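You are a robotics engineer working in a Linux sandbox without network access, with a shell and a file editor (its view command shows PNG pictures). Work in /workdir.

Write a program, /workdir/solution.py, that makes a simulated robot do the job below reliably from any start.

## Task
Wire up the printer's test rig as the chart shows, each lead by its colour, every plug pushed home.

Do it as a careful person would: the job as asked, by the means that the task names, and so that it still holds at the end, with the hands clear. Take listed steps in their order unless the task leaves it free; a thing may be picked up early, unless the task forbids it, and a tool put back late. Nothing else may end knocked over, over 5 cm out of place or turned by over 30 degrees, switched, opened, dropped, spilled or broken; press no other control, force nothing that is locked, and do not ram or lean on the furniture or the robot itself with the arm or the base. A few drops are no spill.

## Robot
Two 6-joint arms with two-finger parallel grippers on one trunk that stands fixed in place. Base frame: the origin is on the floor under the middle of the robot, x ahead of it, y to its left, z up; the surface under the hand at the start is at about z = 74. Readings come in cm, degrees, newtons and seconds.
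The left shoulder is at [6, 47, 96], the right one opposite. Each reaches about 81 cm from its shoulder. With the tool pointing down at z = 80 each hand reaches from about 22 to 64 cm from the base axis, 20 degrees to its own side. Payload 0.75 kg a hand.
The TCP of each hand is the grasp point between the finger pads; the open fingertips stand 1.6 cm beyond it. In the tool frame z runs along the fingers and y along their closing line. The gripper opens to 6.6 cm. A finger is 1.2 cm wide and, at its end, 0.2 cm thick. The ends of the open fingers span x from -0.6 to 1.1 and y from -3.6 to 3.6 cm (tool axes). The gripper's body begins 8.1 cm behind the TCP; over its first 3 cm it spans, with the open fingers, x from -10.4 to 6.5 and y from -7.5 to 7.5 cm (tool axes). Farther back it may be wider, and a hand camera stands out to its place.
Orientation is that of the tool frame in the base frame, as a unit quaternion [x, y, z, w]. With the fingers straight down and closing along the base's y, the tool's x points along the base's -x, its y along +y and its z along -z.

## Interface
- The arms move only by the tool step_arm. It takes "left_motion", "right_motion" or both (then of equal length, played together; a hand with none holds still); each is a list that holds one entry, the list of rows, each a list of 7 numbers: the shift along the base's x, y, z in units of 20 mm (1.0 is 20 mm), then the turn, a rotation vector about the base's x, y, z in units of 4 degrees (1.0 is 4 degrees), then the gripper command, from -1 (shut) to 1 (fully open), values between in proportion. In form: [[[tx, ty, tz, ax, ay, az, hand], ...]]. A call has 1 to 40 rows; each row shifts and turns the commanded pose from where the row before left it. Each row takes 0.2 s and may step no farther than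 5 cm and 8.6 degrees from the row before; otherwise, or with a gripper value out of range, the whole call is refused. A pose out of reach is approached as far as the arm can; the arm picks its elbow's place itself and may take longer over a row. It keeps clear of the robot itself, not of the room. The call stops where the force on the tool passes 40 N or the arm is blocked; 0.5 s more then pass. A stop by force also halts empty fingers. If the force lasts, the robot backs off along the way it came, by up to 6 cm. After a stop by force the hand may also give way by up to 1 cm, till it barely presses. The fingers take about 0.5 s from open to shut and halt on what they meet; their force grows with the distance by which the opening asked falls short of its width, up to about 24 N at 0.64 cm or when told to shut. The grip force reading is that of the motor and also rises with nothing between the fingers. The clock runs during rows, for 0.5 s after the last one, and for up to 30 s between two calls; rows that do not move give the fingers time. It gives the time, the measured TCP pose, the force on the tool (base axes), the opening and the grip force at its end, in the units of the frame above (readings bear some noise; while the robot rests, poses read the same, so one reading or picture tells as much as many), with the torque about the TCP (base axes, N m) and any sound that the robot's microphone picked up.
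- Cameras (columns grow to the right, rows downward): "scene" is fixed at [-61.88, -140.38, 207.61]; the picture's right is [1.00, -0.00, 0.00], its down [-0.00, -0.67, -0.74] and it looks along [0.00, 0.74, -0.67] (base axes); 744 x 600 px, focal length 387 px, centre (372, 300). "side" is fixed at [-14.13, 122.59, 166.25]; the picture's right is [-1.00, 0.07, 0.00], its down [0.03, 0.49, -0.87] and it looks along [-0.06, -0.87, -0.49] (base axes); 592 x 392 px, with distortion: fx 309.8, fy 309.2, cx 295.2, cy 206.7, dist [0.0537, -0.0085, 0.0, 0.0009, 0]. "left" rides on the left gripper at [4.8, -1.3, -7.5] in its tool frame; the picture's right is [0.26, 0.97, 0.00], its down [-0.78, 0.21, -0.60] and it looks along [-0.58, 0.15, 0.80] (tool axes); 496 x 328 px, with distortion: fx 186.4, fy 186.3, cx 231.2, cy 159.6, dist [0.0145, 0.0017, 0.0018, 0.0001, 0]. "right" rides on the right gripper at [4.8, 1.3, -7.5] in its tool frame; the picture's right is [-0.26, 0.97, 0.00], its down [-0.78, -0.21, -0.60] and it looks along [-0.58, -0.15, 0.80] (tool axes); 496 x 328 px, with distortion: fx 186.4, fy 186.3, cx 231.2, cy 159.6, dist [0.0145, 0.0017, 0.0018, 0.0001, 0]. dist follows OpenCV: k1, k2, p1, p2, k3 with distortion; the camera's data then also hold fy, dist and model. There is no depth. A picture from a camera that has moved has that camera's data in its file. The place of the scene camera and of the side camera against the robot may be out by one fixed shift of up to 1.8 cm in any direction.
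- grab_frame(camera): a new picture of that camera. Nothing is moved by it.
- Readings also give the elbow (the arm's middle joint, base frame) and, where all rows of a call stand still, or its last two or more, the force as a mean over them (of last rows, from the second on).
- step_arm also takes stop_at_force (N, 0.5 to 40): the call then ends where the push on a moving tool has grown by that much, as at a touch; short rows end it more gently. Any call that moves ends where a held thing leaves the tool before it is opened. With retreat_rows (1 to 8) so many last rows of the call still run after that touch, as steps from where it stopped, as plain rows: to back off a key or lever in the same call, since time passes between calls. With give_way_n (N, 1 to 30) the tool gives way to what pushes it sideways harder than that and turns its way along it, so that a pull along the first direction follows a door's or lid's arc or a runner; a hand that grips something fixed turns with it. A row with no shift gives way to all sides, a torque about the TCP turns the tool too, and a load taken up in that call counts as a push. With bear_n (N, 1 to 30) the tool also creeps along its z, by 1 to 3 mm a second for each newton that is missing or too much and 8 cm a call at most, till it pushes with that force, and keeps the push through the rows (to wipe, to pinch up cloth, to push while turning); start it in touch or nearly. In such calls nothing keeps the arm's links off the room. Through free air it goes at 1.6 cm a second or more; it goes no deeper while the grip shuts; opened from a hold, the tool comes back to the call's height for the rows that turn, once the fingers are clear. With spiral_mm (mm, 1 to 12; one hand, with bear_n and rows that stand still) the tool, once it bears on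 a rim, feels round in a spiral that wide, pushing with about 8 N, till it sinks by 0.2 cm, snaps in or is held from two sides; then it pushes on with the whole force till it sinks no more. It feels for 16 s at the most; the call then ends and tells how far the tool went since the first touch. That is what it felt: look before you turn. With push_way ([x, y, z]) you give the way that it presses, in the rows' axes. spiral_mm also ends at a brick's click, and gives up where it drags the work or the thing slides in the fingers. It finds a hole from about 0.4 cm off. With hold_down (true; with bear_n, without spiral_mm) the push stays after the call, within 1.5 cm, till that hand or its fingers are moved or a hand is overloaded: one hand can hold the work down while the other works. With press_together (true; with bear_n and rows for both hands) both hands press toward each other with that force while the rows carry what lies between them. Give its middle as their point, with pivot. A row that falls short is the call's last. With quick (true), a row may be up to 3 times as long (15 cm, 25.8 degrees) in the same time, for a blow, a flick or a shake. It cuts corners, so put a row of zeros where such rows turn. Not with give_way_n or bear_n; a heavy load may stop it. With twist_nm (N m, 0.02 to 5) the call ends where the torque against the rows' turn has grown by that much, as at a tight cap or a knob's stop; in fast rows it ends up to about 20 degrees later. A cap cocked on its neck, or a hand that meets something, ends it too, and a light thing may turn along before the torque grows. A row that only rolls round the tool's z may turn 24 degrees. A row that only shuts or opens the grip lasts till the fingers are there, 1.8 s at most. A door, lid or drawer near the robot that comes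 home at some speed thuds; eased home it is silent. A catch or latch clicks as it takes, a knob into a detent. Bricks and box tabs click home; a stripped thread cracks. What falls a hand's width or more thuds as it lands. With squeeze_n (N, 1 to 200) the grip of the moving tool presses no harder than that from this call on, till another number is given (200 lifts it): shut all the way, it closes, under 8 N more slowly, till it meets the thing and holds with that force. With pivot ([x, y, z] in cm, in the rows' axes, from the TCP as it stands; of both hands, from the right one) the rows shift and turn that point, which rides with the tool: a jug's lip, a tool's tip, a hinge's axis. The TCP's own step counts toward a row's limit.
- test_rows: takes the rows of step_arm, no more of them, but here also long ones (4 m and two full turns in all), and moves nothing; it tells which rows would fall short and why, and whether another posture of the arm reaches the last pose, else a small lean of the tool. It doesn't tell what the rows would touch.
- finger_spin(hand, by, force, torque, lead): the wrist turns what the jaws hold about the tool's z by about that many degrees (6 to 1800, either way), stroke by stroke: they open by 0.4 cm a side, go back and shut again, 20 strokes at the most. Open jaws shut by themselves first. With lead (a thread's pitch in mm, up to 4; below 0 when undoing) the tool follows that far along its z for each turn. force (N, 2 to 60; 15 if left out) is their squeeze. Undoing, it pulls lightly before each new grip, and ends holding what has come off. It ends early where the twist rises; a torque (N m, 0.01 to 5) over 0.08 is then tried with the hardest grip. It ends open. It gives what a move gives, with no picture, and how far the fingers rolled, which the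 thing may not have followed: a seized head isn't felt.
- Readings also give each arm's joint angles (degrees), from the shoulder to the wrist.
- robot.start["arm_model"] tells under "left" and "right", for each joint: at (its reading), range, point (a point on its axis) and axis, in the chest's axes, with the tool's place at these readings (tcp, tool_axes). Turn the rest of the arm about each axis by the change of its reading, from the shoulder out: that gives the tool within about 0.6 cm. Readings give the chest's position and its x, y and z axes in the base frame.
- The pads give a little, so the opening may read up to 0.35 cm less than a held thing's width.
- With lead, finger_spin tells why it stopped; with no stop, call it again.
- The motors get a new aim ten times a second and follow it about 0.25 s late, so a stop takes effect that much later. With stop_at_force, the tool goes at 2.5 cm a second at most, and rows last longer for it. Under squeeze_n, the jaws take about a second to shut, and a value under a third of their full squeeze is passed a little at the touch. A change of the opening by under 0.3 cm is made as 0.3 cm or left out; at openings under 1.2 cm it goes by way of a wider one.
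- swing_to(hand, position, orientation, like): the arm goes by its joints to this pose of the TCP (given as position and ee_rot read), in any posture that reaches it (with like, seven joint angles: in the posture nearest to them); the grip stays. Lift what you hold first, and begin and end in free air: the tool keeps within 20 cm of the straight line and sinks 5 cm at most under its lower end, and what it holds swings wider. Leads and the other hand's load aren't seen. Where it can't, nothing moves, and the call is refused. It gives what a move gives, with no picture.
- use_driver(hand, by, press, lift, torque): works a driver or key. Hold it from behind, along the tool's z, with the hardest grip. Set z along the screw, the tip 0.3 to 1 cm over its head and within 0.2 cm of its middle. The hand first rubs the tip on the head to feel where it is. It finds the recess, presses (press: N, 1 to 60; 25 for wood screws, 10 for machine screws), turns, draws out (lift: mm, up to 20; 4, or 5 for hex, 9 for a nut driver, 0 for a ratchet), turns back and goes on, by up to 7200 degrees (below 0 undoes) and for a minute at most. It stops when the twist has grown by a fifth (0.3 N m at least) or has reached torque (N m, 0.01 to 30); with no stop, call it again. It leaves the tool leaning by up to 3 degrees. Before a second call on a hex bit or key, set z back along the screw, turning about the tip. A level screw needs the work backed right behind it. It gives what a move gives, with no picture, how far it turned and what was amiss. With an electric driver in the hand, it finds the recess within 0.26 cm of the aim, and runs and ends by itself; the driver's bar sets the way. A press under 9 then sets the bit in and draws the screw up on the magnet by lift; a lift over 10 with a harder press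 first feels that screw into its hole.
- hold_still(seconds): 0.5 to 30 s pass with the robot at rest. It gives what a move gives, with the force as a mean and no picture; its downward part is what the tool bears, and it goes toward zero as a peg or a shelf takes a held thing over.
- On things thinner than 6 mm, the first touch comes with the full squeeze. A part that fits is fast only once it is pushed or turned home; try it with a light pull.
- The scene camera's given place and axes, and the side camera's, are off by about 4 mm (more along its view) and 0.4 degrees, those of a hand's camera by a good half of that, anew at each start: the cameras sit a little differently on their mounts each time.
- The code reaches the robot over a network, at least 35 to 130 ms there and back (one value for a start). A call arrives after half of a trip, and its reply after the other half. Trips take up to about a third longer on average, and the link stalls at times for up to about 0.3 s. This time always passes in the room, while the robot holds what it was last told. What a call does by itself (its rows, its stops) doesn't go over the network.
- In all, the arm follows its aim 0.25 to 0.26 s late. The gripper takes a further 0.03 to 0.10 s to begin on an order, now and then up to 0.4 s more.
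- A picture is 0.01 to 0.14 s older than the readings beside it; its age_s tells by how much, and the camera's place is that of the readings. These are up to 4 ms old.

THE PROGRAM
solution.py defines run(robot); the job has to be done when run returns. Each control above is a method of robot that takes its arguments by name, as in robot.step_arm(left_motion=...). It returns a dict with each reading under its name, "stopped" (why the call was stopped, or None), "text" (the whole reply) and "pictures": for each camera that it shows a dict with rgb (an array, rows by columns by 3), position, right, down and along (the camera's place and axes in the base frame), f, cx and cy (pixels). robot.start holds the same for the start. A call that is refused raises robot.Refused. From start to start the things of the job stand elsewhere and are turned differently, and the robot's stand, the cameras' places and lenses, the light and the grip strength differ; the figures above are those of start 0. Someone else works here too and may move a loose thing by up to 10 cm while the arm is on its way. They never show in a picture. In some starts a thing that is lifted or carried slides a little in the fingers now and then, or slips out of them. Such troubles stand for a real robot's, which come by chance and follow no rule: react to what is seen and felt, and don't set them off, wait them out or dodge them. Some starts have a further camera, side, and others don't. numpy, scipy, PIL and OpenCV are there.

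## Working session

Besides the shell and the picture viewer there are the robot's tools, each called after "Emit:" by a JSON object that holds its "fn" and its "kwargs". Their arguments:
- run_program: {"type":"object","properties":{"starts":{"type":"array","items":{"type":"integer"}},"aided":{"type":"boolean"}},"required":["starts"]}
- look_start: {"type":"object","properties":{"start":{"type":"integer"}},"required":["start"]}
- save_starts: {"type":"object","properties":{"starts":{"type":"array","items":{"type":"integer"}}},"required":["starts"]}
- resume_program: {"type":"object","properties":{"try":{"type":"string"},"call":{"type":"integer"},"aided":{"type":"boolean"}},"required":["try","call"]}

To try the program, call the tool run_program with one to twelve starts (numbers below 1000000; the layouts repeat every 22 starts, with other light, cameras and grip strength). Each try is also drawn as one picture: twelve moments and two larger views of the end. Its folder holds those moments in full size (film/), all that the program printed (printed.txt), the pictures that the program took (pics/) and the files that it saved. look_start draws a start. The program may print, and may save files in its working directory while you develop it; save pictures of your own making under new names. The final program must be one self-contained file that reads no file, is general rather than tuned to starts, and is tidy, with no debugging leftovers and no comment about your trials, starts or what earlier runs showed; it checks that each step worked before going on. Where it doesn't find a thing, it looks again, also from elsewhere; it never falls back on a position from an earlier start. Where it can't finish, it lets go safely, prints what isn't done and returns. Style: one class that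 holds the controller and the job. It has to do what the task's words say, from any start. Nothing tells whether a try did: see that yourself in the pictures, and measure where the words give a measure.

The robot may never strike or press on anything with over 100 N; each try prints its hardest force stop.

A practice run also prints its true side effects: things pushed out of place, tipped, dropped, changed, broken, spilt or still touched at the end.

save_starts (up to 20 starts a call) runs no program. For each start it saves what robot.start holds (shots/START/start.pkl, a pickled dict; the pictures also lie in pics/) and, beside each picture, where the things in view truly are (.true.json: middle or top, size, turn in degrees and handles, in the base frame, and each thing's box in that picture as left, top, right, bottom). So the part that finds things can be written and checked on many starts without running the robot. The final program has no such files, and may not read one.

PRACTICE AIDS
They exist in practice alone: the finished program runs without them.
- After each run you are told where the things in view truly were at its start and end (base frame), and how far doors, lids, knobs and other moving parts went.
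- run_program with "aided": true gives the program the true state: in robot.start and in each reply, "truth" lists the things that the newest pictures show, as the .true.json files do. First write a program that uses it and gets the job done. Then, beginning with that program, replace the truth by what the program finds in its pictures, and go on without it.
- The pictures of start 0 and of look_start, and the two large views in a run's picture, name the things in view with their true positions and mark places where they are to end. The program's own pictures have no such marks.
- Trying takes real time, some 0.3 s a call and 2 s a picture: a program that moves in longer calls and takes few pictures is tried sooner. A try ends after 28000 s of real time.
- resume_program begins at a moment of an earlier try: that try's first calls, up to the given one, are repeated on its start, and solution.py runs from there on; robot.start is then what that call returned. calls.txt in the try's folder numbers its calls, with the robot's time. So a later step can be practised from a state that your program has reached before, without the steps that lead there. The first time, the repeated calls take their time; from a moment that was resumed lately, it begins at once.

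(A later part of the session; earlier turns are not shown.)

View /workdir/v/a.png

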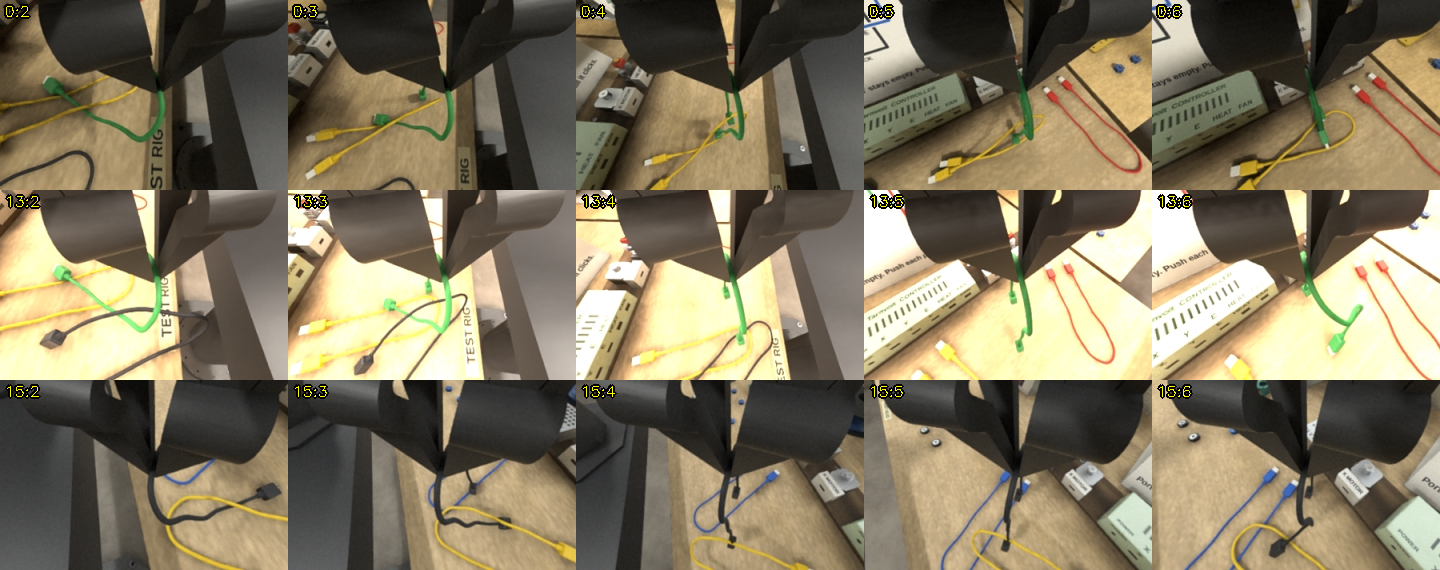

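```bash
cd /workdir; wc -l src/*.py; cat src/g_job.py | head -420
```

```text
   59 src/a_head.py
  178 src/b_geo.py
   93 src/c_rig.py
  143 src/d_plug.py
  140 src/e_plan.py
   57 src/e_trace.py
  231 src/f_cls.py
  565 src/g_job.py
 1466 total

    # ------------------------------------------------------------ taking stock

    def free_sockets(self, colour):
        return [socket for socket in CHART[colour] if socket not in self.seated]

    def seated_plugs(self):
        return [SimpleNamespace(colour=colour, socket=socket, pose=at_socket(socket), score=1.0)
                for colour, socket in ENDS if socket in self.seated]

    def loose_ends(self, colour):
        return [plug.pose for plug in self.plugs if plug.colour == colour]

    def finished_leads(self):
        return [colour for colour in CHART if not self.free_sockets(colour)]

    def survey(self, *further_sweeps):
        """Look over the bench: where the loose plugs and cables lie, and which sockets are full."""
        views = []
        for x, ys, z, pitch in (*further_sweeps, FRONT):
            for pair in zip(ys, ys[::-1]):
                self.move({hand: [self.station(hand, x, y, z, pitch)] for hand, y in zip(SIDES, pair)})
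                views += [self.look(hand) for hand in SIDES]
        found = self.check_sockets(views[-6:])
        self.maps = {colour: np.zeros(MAP.shape[:2], np.float32) for colour in CHART}
        for width in (np.inf, 20, 13, 6.5):
            for view in views:
                self.update_maps(view, np.abs(MAP[..., 1] - view.eye[1]) < width)
        for view in views:
            maps = colour_maps(view) if self.finished_leads() else view.maps
            for colour in filter(self.free_sockets, CHART):
                found += find_plugs(view, colour, maps)
        # Beyond the rig's ends lie other small parts, so only a clear sighting counts there.
        found = [plug for plug in found if plug.score > (0.45 if abs(plug.pose[1, 3]) < 35 else 0.68)]
        self.plugs = []
        for colour in CHART:
            self.assign_sockets([plug for plug in found if plug.colour == colour],
                                self.free_sockets(colour))

    def update_maps(self, view, area):
        """Take over what a view shows of an area of the bench."""
        view.maps = view.maps or colour_maps(view, self.finished_leads())
        for colour, shows in view.maps.items():
            np.copyto(self.maps[colour], shows, where=area & (shows != 0))
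        seen = area & (view.maps['red'] != 0)
        self.photo[seen] = from_above(view, np.log(view.rgb + 8), 0.6, None)[seen]

    def check_sockets(self, views):
        """Strike off the sockets whose plugs are not home, and return those that need a push."""
        found = []
        for colour, socket in ENDS:
            home = at_socket(socket)
            nearest = sorted(views, key=lambda view: abs(view.eye[1] - home[1, 3]))[:2]
            fit = max((fit_plug(view, colour, moved(home, (-out, 0, 0)), SEATED, (3, 2, 2))
                       for view in nearest for out in (0, 0.6)), key=lambda fit: fit.count)
            there = fit.share > 0.7 and fit.count > 14
            if fit.share < 0.33 or (there and HOME - fit.pose[0, 3] > 0.35):
                self.seated.discard(socket)
            if there and socket not in self.seated:
                found.append(SimpleNamespace(colour=colour, pose=fit.pose, score=1.0))
        return found

    def assign_sockets(self, found, sockets):
        """Keep the best sightings of one lead's plugs; the left plug gets the left socket."""
        plugs = []
        for plug in sorted(found, key=lambda plug: -plug.score):
            taken = [other.pose for other in plugs] + [at_socket(name) for name in self.seated]
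            if len(plugs) < len(sockets) and all(apart(plug.pose, other) > 1.5 for other in taken):
                plugs.append(plug)
        left = sum(plug.pose[:3, 1] for plug in plugs)
        for plug, socket in zip(sorted(plugs, key=lambda plug: -plug.pose[:3, 3] @ left), sockets):
            plug.socket = socket
            self.plugs.append(plug)

    def hindrance(self, colour, place, length=0):
        """How much lies on a place to grip or where the fingers must go; 0 if it is free."""
        own, others = self.maps[colour], foreign(self.maps, colour)
        result = 3 * clutter(others, place, (-1.2, 1.4), (-1.4, 1.4))
        beside = np.array([0.7 if length else 1.3, 1.6])
        result += (1.5 if length else 0.3) * sum(
            clutter(own, place, (-0.8, 0.5), beside * side) for side in (1, -1))
        if length == 0 and colour != 'black':  # a black cable may only show as a gap in the plug
            result += 1.5 * clutter(-own, place, (-0.8, 0.8), (-0.5, 0.5))
        return result

    # ------------------------------------------------------------ planning

    def tries(self, socket):
        return self.shifts[socket] + self.failures[socket]

    def other_end(self, plug, loose):
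        """The pose of the lead's other plug: where it lies if it is loose, else in its socket."""
        socket, = set(CHART[plug.colour]) - {plug.socket}
        return next((other.pose for other in loose if other.socket == socket), at_socket(socket))

    def choose_plug(self):
        """The plug to handle next, and the run of a cable for which it must make way, if any.

        The order is the one in which the cables come to lie least on plugs that are still
        loose, no lead tows another one away, and none waits long with one end in.
        """
        plugs = {plug.socket: plug for plug in self.plugs}
        riders = {colour: {upper for lower, upper, _ in self.underpasses
                           if lower == colour and parting(lower, upper) > 15} for colour in CHART}

        @cache
        def outcome(socket, partner_loose):
            partner = self.other_end(plugs[socket], self.plugs if partner_loose else [])
            path = cable_path(at_socket(socket), partner)
            buried = {name: burial(path[:10] if other.pose is partner else path, other.pose)
                      for name, other in plugs.items() if name != socket}
            return path, buried, crossing(plugs[socket], SOCKETS[socket][0], partner)

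        @cache
        def cost(socket, loose):
            _, buried, twist = outcome(socket, loose >= set(CHART[plugs[socket].colour]))
            rest = loose - {socket}
            waiting = sum(len(rest & set(ends)) == 1 for colour, ends in CHART.items()
                          if colour != plugs[socket].colour)
            towed = sum(bool(rest & set(CHART[upper])) for upper in riders[plugs[socket].colour])
            return twist + 0.7 * waiting + 3 * towed + sum(min(buried[name], 1.2) for name in rest) + 0.9 * min(
                (cost(name, rest) for name in rest), default=0)

        def first_cost(plug):
            return (cost(plug.socket, frozenset(plugs)) + min(3 * self.hindrance(plug.colour, plug.pose), 1.0)
                    + 0.7 * self.failures[plug.socket] + 0.1 * list(CHART).index(plug.colour)
                    + 3 * len(set(self.free_sockets(plug.colour)) - set(plugs))
                    + 4 * max(0.7 - plug.score, 0) - np.interp(plug.pose[0, 3], (-7, -3), (0, 0.5))
                    - 0.6 * (plug.colour == self.last_colour) - 9 * in_socket(plug))

        plug = min(self.plugs, key=first_cost)
        self.last_colour = plug.colour
        path, buried, _ = outcome(plug.socket, True)
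        for name in sorted(buried, key=buried.get, reverse=True):
            if buried[name] > 1.0 and self.tries(name) < 3 and plug.colour not in riders[plugs[name].colour]:
                return plugs[name], path
        return plug, None

    def choose_blocker(self, plug):
        """The seated plug whose cable is most in the way of a loose plug, if one is."""
        def obstruction(other):
            return burial(cable_path(other.pose, self.other_end(other, self.plugs))[:15], plug.pose)

        return max((other for other in self.seated_plugs() if obstruction(other) > 0.3),
                   key=obstruction, default=None)

    def ways_in(self, socket):
        """The hands and pitches with which a socket can be served, and their leeway."""
        poses = at_socket(socket), moved(at_socket(socket, -3), (0, 0, HIGH - SOCKET_HEIGHT))
        ways = {(hand, pitch): self.leeway(hand, *(grip_pose(plug, pitch) for plug in poses))
                for hand, pitch in product(SIDES, PITCHES)}
        enough = min(3.0, max(ways.values()) - 0.5)
        return {way: spare for way, spare in ways.items() if spare > max(enough, 0)}

    def choose_grip(self, plug, ways, hands=SIDES):
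        """The best way to take hold of a plug; after failures, other ways get their turn."""
        seated = [at_socket(socket) for socket in self.seated]
        hard = np.vstack([RIG_EDGES[:, :3]] + [apply(other, SEATED_CLOUD) for other in seated])
        soft = np.vstack([hard] + [apply(other, CABLE_CLOUD) for other in seated]
                         + [apply(other.pose, PLUG_CLOUD) for other in self.plugs if other is not plug])
        loops = np.any([self.maps[colour] > 0.5 for colour in self.finished_leads()], 0)
        loops = np.dstack([MAP[..., :2], HANGING])[loops & (MAP[..., 0] < -3)][::5]
        options, others = [], foreign(self.maps, plug.colour)
        places = {0: plug.pose} if in_socket(plug) else handles(plug.pose, self.maps[plug.colour])
        for length, place in places.items():
            hindrance = 0 if in_socket(plug) else self.hindrance(plug.colour, place, length)
            free = length == 0 and hindrance < FREE * (1 + self.shifts[plug.socket] // 3)
            gap = 2.0 if length else 2.4 if clutter(others, place, (-1.5, 1.5), (-2.2, 2.2)) else 2.8
            for hand, (rank, pitch), skew in product(hands, enumerate((*PITCHES, *STEEP)), (0, 0.3, -0.3)):
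                grip = SimpleNamespace(
                    hand=hand, pitch=pitch, skew=skew, length=length, gap=gap,
                    tool=grip_pose(place, pitch, skew), free=free, direct=free and (hand, pitch) in ways)
                cost = (0.05 * rank + 4 * abs(skew) + 0.15 * length + 5 * hindrance - 2 * grip.direct
                        + 5 * max(0.1 - clearance(grip.tool, grip.gap, soft), 0)
                        + 2 * max(-clearance(grip.tool, grip.gap, loops), 0)
                        - 0.02 * ways.get((hand, pitch), 0)
                        + min(self.failures[plug.socket], 3) * self.random.random())
                if clearance(grip.tool, grip.gap, hard) > 0.2:
                    options.append((cost, grip))

        def strain(grip):
            spare = self.leeway(grip.hand, grip.tool, raised(grip.tool, 7.5))
            return np.inf if spare < 0 else 0.03 * (10 - spare)

        return cheapest(options, strain, f'the {plug.colour} plug cannot be got at')

    def choose_spot(self, plug, grip, ways, avoid):
        """A clear place to lay the held plug, if possible one from which it can be plugged in."""
        partner, others = self.other_end(plug, self.plugs), foreign(self.maps, plug.colour)
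        rivals = [other.pose for other in self.plugs if other.colour != plug.colour]
        to_tool, options = inverse(self.arms[grip.hand].held), []
        # The lead's leg swings about the bend in its middle.
        bend = apply(plug.pose if plug.pose[0, 0] > -0.3 else partner, (-17, 0, 0))
        for x, y in product(np.arange(-17, -5, 1.5), plug.pose[1, 3] + np.arange(-21, 22, 1.5)):
            leg = np.array([x, y]) - bend[:2]
            spot = lying((x, y), np.clip(0.75 * np.arctan2(leg[1], leg[0]), -0.8, 0.8))
            way = max(apart(spot, plug.pose), apart(spot @ to_tool, grip.tool))
            cost = (25 * clutter(others, spot, (-2.5, 2.5), (-2.2, 2.2))
                    + 3 * clutter(self.maps[plug.colour], spot, (-2.5, 2.5), (-2, 2))
                    + (0.06 if grip.free else 0.6) * way + 0.25 * max(17 - np.hypot(*leg), 0)
                    + crossing(plug, y, partner) / 2 + 0.3 * max(apart(spot, partner) - 28, 0)
                    + self.shifts[plug.socket] * 0.5 * self.random.random())
            path = cable_path(spot, partner)
            cost += sum(burial(path, rival) / 2 + 3 * (apart(spot, rival) < 4) for rival in rivals)
            if not grip.free:
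                cost += 40 * swept(others, grip.tool, spot @ to_tool)
            if avoid is not None:
                cost += 4 * burial(avoid, spot)
            if apart(spot, plug.pose) > 2.8 and abs(y) < 34.5 and apart(spot, partner) > 3.5:
                options.append((cost, spot))

        def strain(spot):
            if self.leeway(grip.hand, spot @ to_tool) < 0:
                return np.inf
            side = np.sign(spot[1, 3] - plug.pose[1, 3])
            for penalty, spring in ((8, 0.0), (3, 0.5), (1, 1.0)) if grip.free else ():
                rest = moved(spot, spring * np.array([1.0, -3 * side, 0, 0, 0, 0.5 * side]))
                if all(self.leeway(hand, grip_pose(rest, pitch)) < 0.5 for hand, pitch in ways):
                    return penalty
            return 0

        return cheapest(options, strain, f'there is no place to lay the {plug.colour} plug')

    # ------------------------------------------------------------ handling plugs

    def hover(self, hand, tool):
        """Take a picture from just above a grip, with the other hand out of the way."""
        other, = set(SIDES) - {hand}
        self.arms[hand].gap = 3.6
        self.move({other: [self.station(other, -17, 33, 15, 5)],
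                   hand: [raised(tool, 7.5), raised(tool, 5.5)]})
        return self.look(hand)

    def inspect(self, plug, grip):
        """Measure a plug's pose from close by, and map anew what lies around it."""
        view = self.hover(grip.hand, grip.tool)
        self.update_maps(view, np.linalg.norm(MAP - plug.pose[:3, 3], axis=2) < 6)
        guesses = [plug.pose] + [
            seen.pose for seen in find_plugs(view, plug.colour, colour_maps(view))
            if apart(seen.pose, plug.pose) < 1.4 and seen.score > 0.5]
        # A black plug and its shadow together look like a tilted plug.
        wide = TILTED if plug.colour != 'black' or self.failures[plug.socket] % 2 else RESTING
        fit = max((fit_either(view, plug.colour, guess, RESTING, wide) for guess in guesses),
                  key=lambda fit: fit.count)
        if fit.share > 0.45 and fit.count > 15:
            plug.pose, plug.spread = fit.pose, fit.spread
        elif grip.length or (self.failures[plug.socket] and clutter(
                self.maps[plug.colour], plug.pose, (-3.0, 1.2), (-0.5, 0.5)) > 0.15):
            plug.spread = RESTING
        else:
            raise RuntimeError(f'the {plug.colour} plug is not where it was seen')

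    def pick_up(self, plug, grip):
        """Close the fingers on a plug after a last look at it, and return the width held."""
        hand, arm = grip.hand, self.arms[grip.hand]
        arm.gap = 3.2
        self.move({hand: [raised(grip.tool, 5.5), raised(grip.tool, 2.4)]}, 1.5)
        fit = fit_plug(self.look(hand), plug.colour, plug.pose, plug.spread + np.diag(DRIFT ** 2))
        if fit.share > 0.6 and not grip.length:
            plug.pose, grip.tool = fit.pose, grip_pose(fit.pose, grip.pitch, grip.skew)
        arm.gap = grip.gap
        self.settle(hand, raised(grip.tool, 1.5), (0.25, 0.2, 0.3))
        self.settle(hand, grip.tool, (0.2, 0.2, 0.12), 2)
        held = inverse(self.tool(hand)) @ plug.pose
        width = self.set_gap(hand, 0.0)
        if width < (EMPTY if grip.length else 0.9):
            raise RuntimeError(f'the fingers missed the {plug.colour} plug')
        arm.held = arm.taken = held if grip.length else gripped(held)
        if grip.free and not in_socket(plug):  # draw the tip out from under what lies on it
            covered = clutter(foreign(self.maps, plug.colour), plug.pose, (1.2, 3.0), (-1, 1)) > 0.05
            self.lead(hand, [plug.pose @ pose((-2.2 if covered else -0.7, 0, 0.3))])
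        return width

    def lead(self, hand, poses):
        """Take the held plug through some poses, and yield if its lead pulls back."""
        tools = [frame @ inverse(self.arms[hand].held) for frame in poses]
        tools = [tool for tool in tools if self.leeway(hand, tool) >= 0] or [self.tool(hand)]
        self.move({hand: tools}, 2.0)
        if self.reading[hand + '_finger_gap'] < EMPTY:
            raise RuntimeError('a plug has slipped from the fingers')
        lag = (self.tool(hand) - tools[-1])[:2, 3]
        if np.hypot(*lag) > 1.15:
            self.move({hand: [moved(self.tool(hand), (*lag / np.hypot(*lag), 0))]}, 2.0)
            raise RuntimeError('a lead is caught')

    def carry(self, hand, goal, height):
        """Draw the held plug back from the rig, take it across at a height and on to a pose."""
        start = self.tool(hand) @ self.arms[hand].held
        start = moved(start, (min(-5 - start[0, 3], 0), 0, 0.3))
        first, last = (moved(frame, (0, 0, height - frame[2, 3])) for frame in (start, goal))
        count = 1 + int(apart(first, last) / 6)
        legs = [[start, first]] + [[moved(first, twist_to(last, first) * (leg + 1) / count)]
                                   for leg in range(count)]
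        legs[-1].append(goal)
        for leg in legs:
            self.lead(hand, leg)

    def check_held(self, hand, colour):
        """Measure anew how the plug sits in the fingers, in which it may have slid."""
        arm, view = self.arms[hand], self.look(hand)
        parts = fingers(view.gap)
        if colour != 'black':  # only the finger on the camera's side hides a bright plug
            parts = [part for part in parts if part[0, 1] * arm.camera[1, 3] > 0]
        view.hidden = cover(view.picture, inverse(arm.camera), parts, 2)
        fit = fit_either(view, colour, view.tool @ arm.taken, HELD, SLIPPED)
        if fit.share > 0.5:
            arm.held = inverse(view.tool) @ fit.pose
        if fit.share <= 0.5 or fit.twist[2] < -0.4 or abs(fit.twist[4]) > 14 * DEG:
            raise RuntimeError(f'the {colour} plug does not sit right in the fingers')

    def plug_in(self, hand, plug):
        """Line the held plug up in ever smaller steps and push it home."""
        arm = self.arms[hand]
        mouth = at_socket(plug.socket, 0)
        if not in_socket(plug):
            self.carry(hand, moved(mouth, (-2.6, 0, 0)), HIGH)
        elif self.push_home(hand, mouth):
            return
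        for attempt, offset in enumerate(AIMS):
            aim = moved(mouth, (0, *offset))
            for gap in (1.7, 1.1, 0.65, 0.3):
                self.move({hand: [moved(aim, (-gap, 0, 0)) @ inverse(arm.held)]}, 1.0)
                if gap > 1.0:
                    self.check_held(hand, plug.colour)
            lined_up = np.abs(self.tip(hand, aim)[1:]).max() < 0.15 + 0.05 * attempt
            if lined_up and self.push_home(hand, aim):
                return
        raise RuntimeError(f'the {plug.colour} plug does not go into {plug.socket}')

    def tip(self, hand, mouth):
        """Where the held plug's tip is, counted from where it would enter the socket."""
        return ((self.tool(hand) @ self.arms[hand].held - mouth) @ (2.2, 0, 0, 1))[:3]

    def slide(self, hand, mouth, newtons, wiggle=()):
        """Push or pull the held plug along a socket, giving way to it. Return if it clicked."""
        tip = self.tip(hand, mouth)
        depth = min(max(tip[0], 0) + 0.3 * np.sign(newtons), HOME - mouth[0, 3] + 0.05)
        goal = moved(mouth, (depth, *tip[1:] * (tip[0] > 0)))
        self.move({hand: [moved(goal, shift) @ inverse(self.arms[hand].held)
                          for shift in ((0, 0, 0), *wiggle)]}, 0.5, newtons)
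        return 'snap' in str(self.reading.get('heard'))

    def push_home(self, hand, mouth):
        """Push ever harder until the plug clicks home, or draw it out again. Return which."""
        for newtons in (1, 5, 9, 13, 17, 21, 25):
            if self.slide(hand, mouth, newtons, WIGGLE if newtons > 15 else ()):
                self.slide(hand, mouth, max(newtons + 3, 15))
                self.slide(hand, mouth, 0)
                return True
            if newtons > 5 and self.tip(hand, mouth)[0] < 0.14 + 0.008 * newtons:
                break
        if self.draw_out(hand, mouth, 6):
            return False
        self.slide(hand, mouth, 17, WIGGLE)  # it holds, so it had clicked in before
        self.slide(hand, mouth, 0)
        return True

    def draw_out(self, hand, mouth, hardest):
        """Pull the held plug from a socket with up to so many newtons. Return if it came."""
        for newtons in range(0, hardest + 1, 2):
            self.slide(hand, mouth, -newtons, WIGGLE if newtons > 3 else ())
            if self.tip(hand, mouth)[0] < 0.3:
                self.move({hand: [moved(mouth, (-2.4, 0, 0)) @ inverse(self.arms[hand].held)]}, 1.0, 0.0)
                return True
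        return False

    def lay_down(self, hand, spot, height):
        self.carry(hand, moved(spot, (0, 0, 0.8)), height)
        self.move({hand: [moved(spot, (0, 0, 0.1)) @ inverse(self.arms[hand].held)]}, 1.0)

    def roll_over(self, hand, plug):
        """Lean a plug that stands on its narrow side so far that it settles flat."""
        away = np.sign((plug.pose - self.other_end(plug, self.plugs))[:3, 3] @ plug.pose[:3, 1])
        spot = lying(plug.pose[:3, 3], np.clip(heading(plug.pose), -0.3, 0.3))
        sides = (away, -away)[::-1 if self.shifts[plug.socket] % 2 else 1]
        for roll, side in product((48 * DEG, 30 * DEG, 0), sides):
            tools = [spot @ pose((-1, 3 * away, z), turn('X', -side * angle)) @ inverse(self.arms[hand].held)
                     for z, angle in ((2.0, 0), (2.0, roll), (1.6, roll))]
            if self.leeway(hand, *tools) >= 0:
                self.shifts[plug.socket] += 1
                self.move({hand: tools}, 1.0)
                return
        raise RuntimeError(f'the {plug.colour} plug lies on its side')

    def let_go(self, hand):
        """Open just enough, draw the fingers up, and open them wide when they are clear."""
        arm = self.arms[hand]
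        if arm.gap < 2.4:
            self.set_gap(hand, 2.4)
        arm.held, tool = None, self.tool(hand)
        tool = raised(tool, np.clip(6.5 - tool[2, 3], 0, 5))
        self.move({hand: [tool]}, 1.5, 0.0)
        arm.gap = OPEN
        self.move({hand: [moved(tool, (-1, 0, max(12 - tool[2, 3], 0)))]}, 1.5, 0.0)

    # ------------------------------------------------------------ untangling

    def lanes(self, colour):
        """The best strips of bench for a whole lead and their costs: clear, and near its sockets."""
        others, options = foreign(self.maps, colour), []
        rivals = [plug.pose[:3, 3] for plug in self.plugs if plug.colour != colour]
        for x, y, yaw in product((-7.5, -10), range(-30, 31), np.arange(-0.6, 0.61, 0.15)):
            lane = lying((x, y), yaw)
            outside = (np.abs(apply(inverse(lane), rivals)[:, :2] + (8, 0)) - (11, 2.5)).max(1)
            cost = (15 * clutter(others, lane, (-20, 3), (-4, 4))
                    + 30 * clutter(others, lane, (-4, 3), (-5, 5))
                    + np.interp(outside, (1.5, 4), (3, 0)).sum()
                    + 0.8 * abs(yaw) + 0.1 * abs(y - destination(colour)))
            if abs(apply(lane, (-19, 0, 0))[1]) < 32:
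                options.append((cost, lane))
        return sorted(options, key=lambda entry: entry[0])[:80]

    def choose_bend(self, paths, hooks, chance):
        """The lead to lift out, a grip near its middle that is far from what lies on it, and a lane."""
        options, lanes = [], {colour: self.lanes(colour) for colour in hooks}
        for colour in sorted(hooks):
            path, others = paths[colour], foreign(self.maps, colour)
            for offset, way, hand in product(range(-5, 6), (1, -1), SIDES):
                index = len(path) // 2 + offset
                along = way * (path[index + 2] - path[index - 2])
```

```bash
cd /workdir; cat src/g_job.py | sed -n '421,900p'
```

```text
                place = lying(path[index], np.arctan2(along[1], along[0]))
                cost = (0.1 * abs(offset) + 10 * clutter(others, place, (-0.9, 0.9), (-1.3, 1.3))
                        - 4 * clutter(self.maps[colour], place, (-1, 1), (-0.1, 0.1))
                        + sum(3 * np.exp(-abs(index - at) / 10)
                              for lower, _, at in self.underpasses if lower == colour)
                        + 0.05 * abs(heading(place)) - 2 * hooks[colour] + chance * self.random.random())
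                if place[0, 3] > BENCH_EDGE:
                    options.append((cost, SimpleNamespace(colour=colour, hand=hand, tool=grip_pose(place, 0))))

        def lane_cost(grip):
            start = hairpin(*self.loose_ends(grip.colour))
            held = inverse(start) @ grip.tool
            grip.up = [start @ pose((x, 0, z)) @ held for x, z in HOIST]
            for cost, lane in lanes[grip.colour] if self.leeway(grip.hand, grip.tool, *grip.up) > 1 else ():
                grip.down = [lane @ pose((x, 0, z)) @ held for x, z in LOWER]
                if self.leeway(grip.hand, *grip.down) > 1:
                    return 0.3 * cost
            return np.inf

        return cheapest(options, lane_cost, 'the hooked leads cannot be got at')

    def lift_out(self, grip):
        """Hoist a lead by its middle, so that all else slides off its ends, and lay it down."""
        hand = grip.hand
        try:
            self.hover(hand, grip.tool)
            self.arms[hand].gap = 2.4
            self.settle(hand, moved(grip.tool, (0, 0, 1.5)), (0.25, 0.25, 0.3))
            self.move({hand: [moved(grip.tool, (0, 0, -0.45))]}, 1.0, 0.0)
            if self.set_gap(hand, 0.0) < EMPTY:
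                raise RuntimeError(f'the fingers missed the {grip.colour} lead')
            self.move({hand: grip.up}, 1.0)
            if self.reading[hand + '_finger_gap'] < EMPTY:
                raise RuntimeError(f'the {grip.colour} lead has slipped from the fingers')
            self.move({hand: grip.down}, 0.7)
        finally:
            self.let_go(hand)

    def untangle(self):
        """Part the leads that are hooked into each other and belong in different places."""
        for attempt in range(5):
            self.survey(BENDS)
            paths = {colour: trace(self.maps[colour], *ends) for colour in CHART
                     if len(ends := self.loose_ends(colour)) == 2}
            self.underpasses = underpasses(self.photo, paths)
            pairs = {(lower, upper) for lower, upper, _ in self.underpasses}
            hooks = Counter(pair[0] for pair in pairs if pair[::-1] in pairs and parting(*pair) > 8)
            if not hooks or attempt == 4:
                return
            try:
                self.lift_out(self.choose_bend(paths, hooks, 0.5 * attempt))
            except RuntimeError as trouble:
                print(f'Setback: {trouble}.')

    # ------------------------------------------------------------ the job

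    def take_step(self, plug, avoid):
        """Plug one plug in, or else lay it where it is free and within the right hand's reach."""
        ways = self.ways_in(plug.socket)
        grip = self.choose_grip(plug, ways)
        hand = grip.hand
        try:
            self.inspect(plug, grip)
            grip = self.choose_grip(plug, ways, [hand])
            width = self.pick_up(plug, grip)
            grip.free &= width < 1.68
            try:
                if grip.free and width < 1.33:
                    self.roll_over(hand, plug)
                    return
                if grip.free and grip.direct and avoid is None:
                    self.plug_in(hand, plug)
                    self.seated.add(plug.socket)
                    return
            except RuntimeError as trouble:
                self.note(plug, trouble)
            self.shifts[plug.socket] += 1
            if in_socket(plug) and avoid is not None:
                self.seated.discard(plug.socket)
                if not self.draw_out(hand, at_socket(plug.socket, 0), 20):
                    raise RuntimeError(f'the {plug.colour} plug does not come out again')
            if self.reading[hand + '_finger_gap'] > EMPTY:
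                self.lay_down(hand, self.choose_spot(plug, grip, ways, avoid), HIGH if grip.free else LOW)
        finally:
            self.let_go(hand)

    def find_proud_plug(self):
        """Look closely at each plug in its socket, and return the first that stands out of it."""
        for plug in sorted(self.seated_plugs(), key=lambda plug: plug.pose[1, 3]):
            ways = self.ways_in(plug.socket)
            hand, pitch = max(ways, key=ways.get)
            view = self.hover(hand, raised(grip_pose(plug.pose, pitch), 1.5))
            plug.pose = fit_plug(view, plug.colour, plug.pose, SEATED).pose
            if HOME - plug.pose[0, 3] > 0.12 + 0.05 * min(self.pushes[plug.socket], 2):
                self.pushes[plug.socket] += 1
                self.seated.remove(plug.socket)
                return plug
        return None

    def note(self, plug, trouble):
        self.failures[plug.socket] += 1
        print(f'Setback: {trouble}.')

    def next_step(self):
        """Take stock. Return the plug to handle, if any, and what to lay it clear of, if so."""
        self.survey()
        if len(self.seated) == len(ENDS):
            return self.find_proud_plug(), None
        if len(self.plugs) + len(self.seated) < len(ENDS) and all(
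                self.failures[plug.socket] > 1 for plug in self.plugs):
            self.survey(*OUTSKIRTS)
        if not self.plugs:  # a hidden plug is drawn into the open by the lead's other end
            return next((plug for plug in self.seated_plugs() if self.free_sockets(plug.colour)
                         and self.tries(plug.socket) < 7), None), RIG_EDGES[:, :2] - (7.5, 0)
        plug, avoid = self.choose_plug()
        if self.tries(plug.socket) > 4 and (blocker := self.choose_blocker(plug)):
            self.shifts[plug.socket] = self.failures[plug.socket] = 0
            return blocker, cable_path(plug.pose, self.other_end(plug, self.plugs))
        return plug, avoid

    def wire_up(self):
        """Handle one plug after another until all are seen to be home."""
        for _ in range(ROUNDS):
            plug, avoid = self.next_step()
            if plug is None:
                break
            try:
                self.take_step(plug, avoid)
            except RuntimeError as trouble:
                self.note(plug, trouble)
        else:
            self.survey()
        self.move({hand: [self.station(hand, -17, 25, 18, 5)] for hand in SIDES})

    def run(self):
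        try:
            self.calibrate_cameras()
            self.find_rig()
            self.untangle()
            self.wire_up()
        except (RuntimeError, self.robot.Refused) as trouble:
            print(f'Stopped: {trouble}.')
        for colour in CHART:
            for socket in self.free_sockets(colour):
                print(f'Not done: the {colour} lead is not plugged into {socket}.')
```

```bash
cd /workdir; cat src/a_head.py src/b_geo.py src/c_rig.py
```

```text
"""Wire up the printer's test rig: every lead into the two sockets that the chart gives it.

Lengths are in cm and angles in radians unless a name says degrees. Poses are 4 x 4 matrices.
The rig frame has its origin on the bench under the middle of the controller's front, with x
into the rig, y to the left and z up. A plug's frame sits in the middle of its body, with x
toward its metal tip. A twist is a shift and a rotation vector, both in the parent's axes.
"""
from collections import Counter
from functools import cache, partial
from itertools import permutations, product
from types import SimpleNamespace

import cv2
import numpy as np
from scipy.spatial.transform import Rotation

DEG = np.pi / 180
SIDES = {'left': 1, 'right': -1}

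# The rig: place along its front and shape of each socket, and the boxes on its plank.
SOCKETS = {
    '24 V SUPPLY': (28.0, 'round'), 'X MOTOR': (18.0, 'flat'), 'POWER': (8.5, 'round'),
    'X': (5.1, 'flat'), 'Y': (1.7, 'flat'), 'E': (-1.7, 'flat'), 'HEAT': (-5.1, 'tall'),
    'FAN PORT': (-8.5, 'tall'), 'E MOTOR': (-16.0, 'flat'), 'HEATER': (-23.0, 'tall'),
    'FAN': (-30.0, 'tall')}
CHART = {
    'green': ('E', 'E MOTOR'), 'red': ('HEAT', 'HEATER'), 'yellow': ('FAN PORT', 'FAN'),
    'black': ('24 V SUPPLY', 'POWER'), 'blue': ('X MOTOR', 'X')}
ENDS = [(colour, socket) for colour, sockets in CHART.items() for socket in sockets]
HOLES = {'round': (0.66, 0.66), 'flat': (1.38, 0.62), 'tall': (1.35, 0.97)}
BOXES = [(0.0, 21.87, 5.74, 6.0), (28.0, 8.92, 5.74, 6.0)] + [
    (y, 4.9, 5.14, 2.2) for y in (18.0, -16.0, -23.0, -30.0)]  # middle, width, top, depth
PLANK_TOP, PLANK_END, SOCKET_HEIGHT = 1.3, 33.5, 3.4
BENCH_EDGE = -30.5
HOME = -1.25  # x of a plug that is pushed home
SEARCH_ORIGIN = np.array([50.0, 0.0, 74.0])  # middle of the area searched for the rig

# The arms: the joints that exist, their stiffness (N m / rad), their dead band from friction,
# how far they sag for each cm of lever, and how far their readings may be out.
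JOINTS = [0, 1, 3, 4, 5, 6]
STIFFNESS = np.array([58.0, 300.0, 260.0, 52.0, 118.0, 20.0])
DEAD_BAND = np.array([0.2, 0.72, 0.5, 0.15, 0.15, 0.2]) * DEG
SAG = np.array([0.0, 2.45, 0.9, 1.1, 2.7, 0.0]) * DEG / 100
JOINT_ERROR = np.array([0.6, 0.4, 0.4, 1.8, 1.3, 2.4]) * DEG
SHOULDER_ERROR = np.r_[0.5, 0.3, 0.2, np.full(3, 0.25 * DEG)]
TOOL_ERROR = np.r_[0.1, 0.1, 0.2, np.full(3, 0.25 * DEG)]
WIND_UP = 6.4 * DEG  # a shoulder that is told to go much farther than this counts as blocked
DRIFT = np.r_[np.full(3, 0.06), np.full(3, 0.2 * DEG)]

OPEN, EMPTY = 6.6, 0.07  # the gripper's full opening, and the most that it reads when empty

# One finger as convex parts in the tool frame, with y counted outward from its pad.
FINGER = [
    [(0.78, 0.0, 1.64), (-0.2, 0.0, 1.64), (0.78, 0.21, 1.64), (-0.2, 0.21, 1.64),
     (1.83, 0.6, -3.6), (1.83, 2.48, -3.6), (-2.77, 0.72, -5.3), (-2.7, 2.6, -5.3)],
    [(x, y, z) for x, z in ((1.8, -3.8), (2.35, -4.3), (2.55, -4.9), (2.35, -5.6), (1.6, -5.9))
     for y in (0.65, 2.85)],
    [(x, y, z) for x, z in ((1.6, -5.7), (1.6, -7.6), (-2.6, -5.7), (-2.0, -8.0))
     for y in (0.78, 2.7)]]


# ---------------------------------------------------------------- poses and arm kinematics

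def pose(position, rotation=np.eye(3)):
    result = np.eye(4)
    result[:3, :3], result[:3, 3] = rotation, position
    return result


def turn(axes, *angles):
    return Rotation.from_euler(axes, angles if len(angles) > 1 else angles[0]).as_matrix()


def moved(start, twist):
    """The pose shifted by twist[:3] and turned about its own origin by twist[3:]."""
    twist = np.r_[twist, 0.0, 0.0, 0.0]
    return pose(start[:3, 3] + twist[:3], cv2.Rodrigues(twist[3:6])[0] @ start[:3, :3])


def twist_to(goal, start):
    spin = Rotation.from_matrix(goal[:3, :3] @ start[:3, :3].T).as_rotvec()
    return np.r_[goal[:3, 3] - start[:3, 3], spin]


def inverse(frame):
    return pose(-frame[:3, 3] @ frame[:3, :3], frame[:3, :3].T)


def apply(frame, points):
    return np.asarray(points, float) @ frame[:3, :3].T + frame[:3, 3]


def hand_pose(position, pitch, yaw=0.0):
    """Fingers down, then tipped forward by pitch, closing across the direction yaw."""
    return pose(position, turn('ZY', yaw, np.pi - pitch))


def forward(model, angles):
    """Tool pose in the chest's frame and its Jacobian."""
    frame, points, axes = np.eye(4), [], []
    for joint, angle in zip(JOINTS, angles):
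        point, axis = np.array(model['point'][joint]), np.array(model['axis'][joint])
        points.append(apply(frame, point))
        axes.append(frame[:3, :3] @ axis)
        spin = cv2.Rodrigues(axis * (angle - model['at'][joint] * DEG))[0]
        frame = frame @ pose(point - spin @ point, spin)
    frame = frame @ pose(model['tcp'], np.transpose(model['tool_axes']))
    return frame, np.c_[np.cross(axes, frame[:3, 3] - points), axes].T


def solve_joints(kinematics, goal, angles):
    """Joint angles for a tool pose, found from the given ones, and whether they reach it."""
    for _ in range(25):
        tool, jacobian = kinematics(angles)[:2]
        step = np.linalg.lstsq(jacobian, twist_to(goal, tool), rcond=None)[0]
        size = np.abs(step).max()
        if size < 1e-3:
            return angles + step, True
        angles = angles + step * min(1.0, 0.3 / size)
    return angles, False


# ---------------------------------------------------------------- cameras and edge fitting

def project(picture, points):
    """Pixels of points that are given in the camera's frame."""
    depth = np.maximum(points[..., 2], 0.3)
    x, y = points[..., 0] / depth, points[..., 1] / depth
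    k1, k2, p1, p2, k3 = picture.get('dist', np.zeros(5))
    r = np.minimum(x * x + y * y, 4.0)
    gain = 1 + r * (k1 + r * (k2 + r * k3))
    u = x * gain + 2 * p1 * x * y + p2 * (r + 2 * x * x)
    v = y * gain + 2 * p2 * x * y + p1 * (r + 2 * y * y)
    return np.stack([picture['f'] * u + picture['cx'],
                     picture.get('fy', picture['f']) * v + picture['cy']], -1)


def sample(image, pixels, outside=None):
    pixels = pixels.astype(np.float32)
    border = cv2.BORDER_REPLICATE if outside is None else cv2.BORDER_CONSTANT
    return cv2.remap(image, pixels[..., 0], pixels[..., 1], cv2.INTER_LINEAR,
                     borderMode=border, borderValue=outside or 0)


def fingers(gap, count=len(FINGER)):
    return [(np.array(part) + (0, gap / 2, 0)) * (1, side, 1)
            for side in (1, -1) for part in FINGER[:count]]


def cover(picture, to_camera, parts, grow=0):
    """Mask of the pixels that convex parts cover."""
    mask = np.zeros(picture['rgb'].shape[:2], np.uint8)
    for part in parts:
        pixels = np.rint(project(picture, apply(to_camera, part))).astype(np.int32)
        cv2.fillConvexPoly(mask, cv2.convexHull(pixels), 1)
    return cv2.dilate(mask, cv2.getStructuringElement(cv2.MORPH_ELLIPSE, (2 * grow + 1,) * 2))


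def in_sight(hidden, pixels):
    size = np.array(hidden.shape[::-1])
    column, row = np.clip(np.rint(pixels), 0, size - 1).astype(int).T
    return ((pixels > 4) & (pixels < size - 5)).all(-1) & (hidden[row, column].T == 0)


def outline(picture, to_camera, parts, step=2.0):
    """Points on the silhouette of convex parts, their pixels and the outward normals there."""
    rings = []
    for part in parts:
        pixels = project(picture, apply(to_camera, part))
        order = cv2.convexHull(pixels.astype(np.float32), returnPoints=False)[:, 0]
        order = np.r_[order, order[0]]
        along = np.diff(pixels[order], axis=0)
        length = np.hypot(*along.T) + 1e-9
        rings.append((part[order], pixels[order[:-1]], along[:, ::-1] * (1, -1) / length[:, None],
                      np.r_[0, np.cumsum(length)]))
    found = []
    for ring in rings:
        corners, _, normals, arc = ring
        at = np.arange(step / 2, arc[-1], step)
        points = np.stack([np.interp(at, arc, column) for column in corners.T], 1)
        pixels = project(picture, apply(to_camera, points))
        keep = np.ones(len(at), bool)
        for other in rings:
            if other is not ring:
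                keep &= ((pixels[:, None] - other[1]) * other[2]).sum(2).max(1) > 1.0
        found.append((points[keep], pixels[keep], normals[np.searchsorted(arc, at) - 1][keep]))
    return [np.concatenate(column) for column in zip(*found)]


def nearest_steps(image, pixels, normals, reach):
    """How far along each normal the image steps up, and how clear that step is (0 to 1)."""
    places = np.arange(-reach - 1.5, reach + 1.6, 0.5)
    values = sample(image, pixels[:, None] + normals[:, None] * places[:, None])
    rise = values[:, 4:] - values[:, :-4]
    share = (rise / (values[:, 4:] + values[:, :-4] + 20))[:, 1:-1]
    places = places[3:-3]
    peak = (rise[:, 1:-1] >= rise[:, 2:]) & (rise[:, 1:-1] > rise[:, :-2])
    score = peak * share * np.exp(-0.5 * (places / reach) ** 2)
    best, rows = score.argmax(1), np.arange(len(pixels))
    before, middle, after = (rise[rows, best + k] for k in range(3))
    fine = 0.25 * (after - before) / np.maximum(2 * middle - before - after, 1e-3)
    return places[best] + np.clip(fine, -0.3, 0.3), np.clip((score.max(1) - 0.02) / 0.08, 0, 1)


def slopes(picture, place, twist, points):
    """Change of the points' pixels with each of the twist's six parts."""
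    pixels = project(picture, apply(place(twist), points))
    return np.stack([project(picture, apply(place(twist + step), points)) - pixels
                     for step in np.eye(6) * 1e-3], -1) * 1e3


def fit_edges(picture, image, place, edges, spread, reaches, twist=np.zeros(6)):
    """Fit a model's edges to the steps of an image.

    place(twist) is the model's pose in the camera's frame, spread the twist's covariance and
    edges(pose) gives points, pixels, normals toward the bright side and weights. A seventh
    unknown takes up the glare that shifts all edges toward their dark side.
    """
    prior = np.zeros((7, 7))
    prior[:6, :6], prior[6, 6] = np.linalg.inv(spread), 0.3 ** -2
    state = np.r_[twist, 0.0]
    for reach in reaches:
        points, pixels, normals, weights = edges(place(state[:6]))
        if len(points) < 8:
            return SimpleNamespace(twist=twist, share=0.0, count=0)
        found, clear = nearest_steps(image, pixels + normals * state[6], normals, reach)
        jacobian = np.einsum('nk,nkj->nj', normals, slopes(picture, place, state[:6], points))
        jacobian = np.c_[jacobian, np.ones(len(points))]
        step = np.zeros(7)
        for _ in range(6):
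            trust = 4 * weights * clear / (1 + ((found - jacobian @ step) * 4 / reach) ** 2)
            seen = jacobian.T @ (jacobian * trust[:, None])
            step = np.linalg.solve(seen + prior, jacobian.T @ (trust * found) - prior @ state)
        state = state + step
    good = (np.abs(found - jacobian @ step) < 0.8) & (clear > 0.25)
    return SimpleNamespace(twist=state[:6], spread=np.linalg.inv(seen + prior)[:6, :6],
                           share=np.average(good, weights=weights), count=good.sum())


# ---------------------------------------------------------------- the rig in a picture

def rig_edge_table():
    """Rows of point, direction, bright side, weight, and from which side and how far it shows."""
    rows = []

    def line(start, end, count, bright, weight, side=0, margin=0):
        start, span = np.array(start, float), np.subtract(end, start)
        for part in (np.arange(count) + 0.5) / count:
            rows.append([*(start + span * part), *span, *bright, weight, side, margin])

    line((0.03, -33, 0), (0.03, 33, 0), 66, (0, 0, -1), 0.5)
    for side in (1, -1):
        line((0, side * PLANK_END, 0.2), (0, side * PLANK_END, 1), 2, (0, side, 0), 0.7, -side)
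    for y, width, top, depth in BOXES:
        for z, weight in ((PLANK_TOP, 1.0), (top, 0.4)):
            line((0, y - width / 2 + 0.3, z), (0, y + width / 2 - 0.3, z), round(width * 1.3),
                 (0, 0, 1), weight)
        for side in (1, -1):
            edge = y + side * width / 2
            line((0, edge, 1.4), (0, edge, 3.4), 4, (0, -side, 0), 1.0, -side)
            line((0.3, edge, PLANK_TOP), (depth, edge, PLANK_TOP), 4, (0, 0, 1), 0.7, side, 2)
    for y, shape in SOCKETS.values():
        middle, half = np.array([-0.07, y, SOCKET_HEIGHT]), np.r_[0, HOLES[shape]] / 2
        for angle in np.arange(0, 360, 45 if shape == 'round' else 90) * DEG:
            out = np.array([0, np.cos(angle), np.sin(angle)])
            along = np.cross((1, 0, 0), out) * half * 0.75
            line(middle + out * half - along, middle + out * half + along,
                 1 if shape == 'round' else 3, out, 1.0)
    return np.array(rows)


RIG_EDGES = rig_edge_table()
RIG_BLOCKS = np.array([[(0.05, y - width / 2 + 0.05, 0), (7, y + width / 2 - 0.05, top - 0.05)]
                       for y, width, top, _ in BOXES])


def rig_edges(view, to_camera):
    """The rig's edges that the camera can see."""
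    picture, eye = view.picture, inverse(to_camera)[:3, 3]
    table = RIG_EDGES[RIG_EDGES[:, 10] * (eye[1] - RIG_EDGES[:, 1]) >= RIG_EDGES[:, 11]]
    local = apply(to_camera, table[:, :3])
    cuts = (RIG_BLOCKS - table[:, None, None, :3]) / (eye - table[:, :3] + 1e-9)[:, None, None]
    behind = (np.maximum(cuts.min(2).max(2), 0) < cuts.max(2).min(2)).any(1)
    table = table[(local[:, 2] > 2) & (np.linalg.norm(local, axis=1) < 48) & ~behind
                  & in_sight(view.hidden, project(picture, local))]
    pixels, along, bright = (project(picture, apply(to_camera, table[:, :3] + 0.01 * step))
                             for step in (0, table[:, 3:6], table[:, 6:9]))
    normals = (along - pixels)[:, ::-1] * (1, -1)
    normals *= (np.sign((normals * (bright - pixels)).sum(1)) / np.hypot(*normals.T))[:, None]
    return table[:, :3], pixels, normals, table[:, 9]


def rig_guesses(view, place, spread):
    """Twists under which the rig's edges roughly meet the picture's."""
    reach, pad = 24, 26
    rise = np.stack(np.gradient(cv2.GaussianBlur(np.log(view.grey + 15), (0, 0), 1.5))[::-1], -1)
    rise *= ((view.hidden == 0) / (np.linalg.norm(rise, axis=2) + 0.03))[..., None]
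    rise = np.pad(rise, ((pad, pad), (pad, pad), (0, 0))).astype(np.float32)
    windows = np.lib.stride_tricks.sliding_window_view(rise, (2 * reach + 1,) * 2, (0, 1))
    trials = []
    for twist in np.random.default_rng(0).multivariate_normal(np.zeros(6), spread, 400):
        points, pixels, normals, weights = rig_edges(view, place(twist))
        if len(points) >= 30:
            column, row = np.rint(pixels + pad - reach).astype(int).T
            score = np.tensordot((normals * weights[:, None]).astype(np.float32),
                                 windows[row, column, :, ::2, ::2], 2)
            shift = np.array(np.unravel_index(score.argmax(), score.shape))[::-1] * 2 - reach
            trials.append((score.max(), twist, points, pixels + shift))
    yield np.zeros(6)
    for _, twist, points, goal in sorted(trials, key=lambda trial: -trial[0])[:8]:
        for _ in range(3):
            jacobian = slopes(view.picture, place, twist, points).reshape(-1, 6)
            miss = (goal - project(view.picture, apply(place(twist), points))).ravel()
            twist = np.linalg.solve(jacobian.T @ jacobian + 50 * np.linalg.inv(spread),
                                    jacobian.T @ (miss + jacobian @ twist))
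        yield twist


def fit_mount(view, camera):
    """The twist from a camera's given pose in the tool frame to the one that the fingers show."""
    def edges(to_camera):
        found = outline(view.picture, to_camera, fingers(OPEN, 1))
        near_tip = found[0][:, 2] > -2.2
        return *(column[near_tip] for column in found), np.ones(near_tip.sum())

    spread = np.r_[np.full(3, 0.25), np.full(3, 0.3 * DEG)]
    fits = [fit_edges(view.picture, view.grey, lambda twist: inverse(moved(camera, twist)), edges,
                      np.diag(spread ** 2), (9, 6, 4, 3, 2, 2), np.array([x, y, z, 0, 0, 0]))
            for x, y, z in product((0, -0.3, 0.3), (0, -0.3, 0.3), (-0.2, 0.2))]
    return max(fits, key=lambda fit: fit.share - 0.005 * np.sum((fit.twist / spread) ** 2))
```

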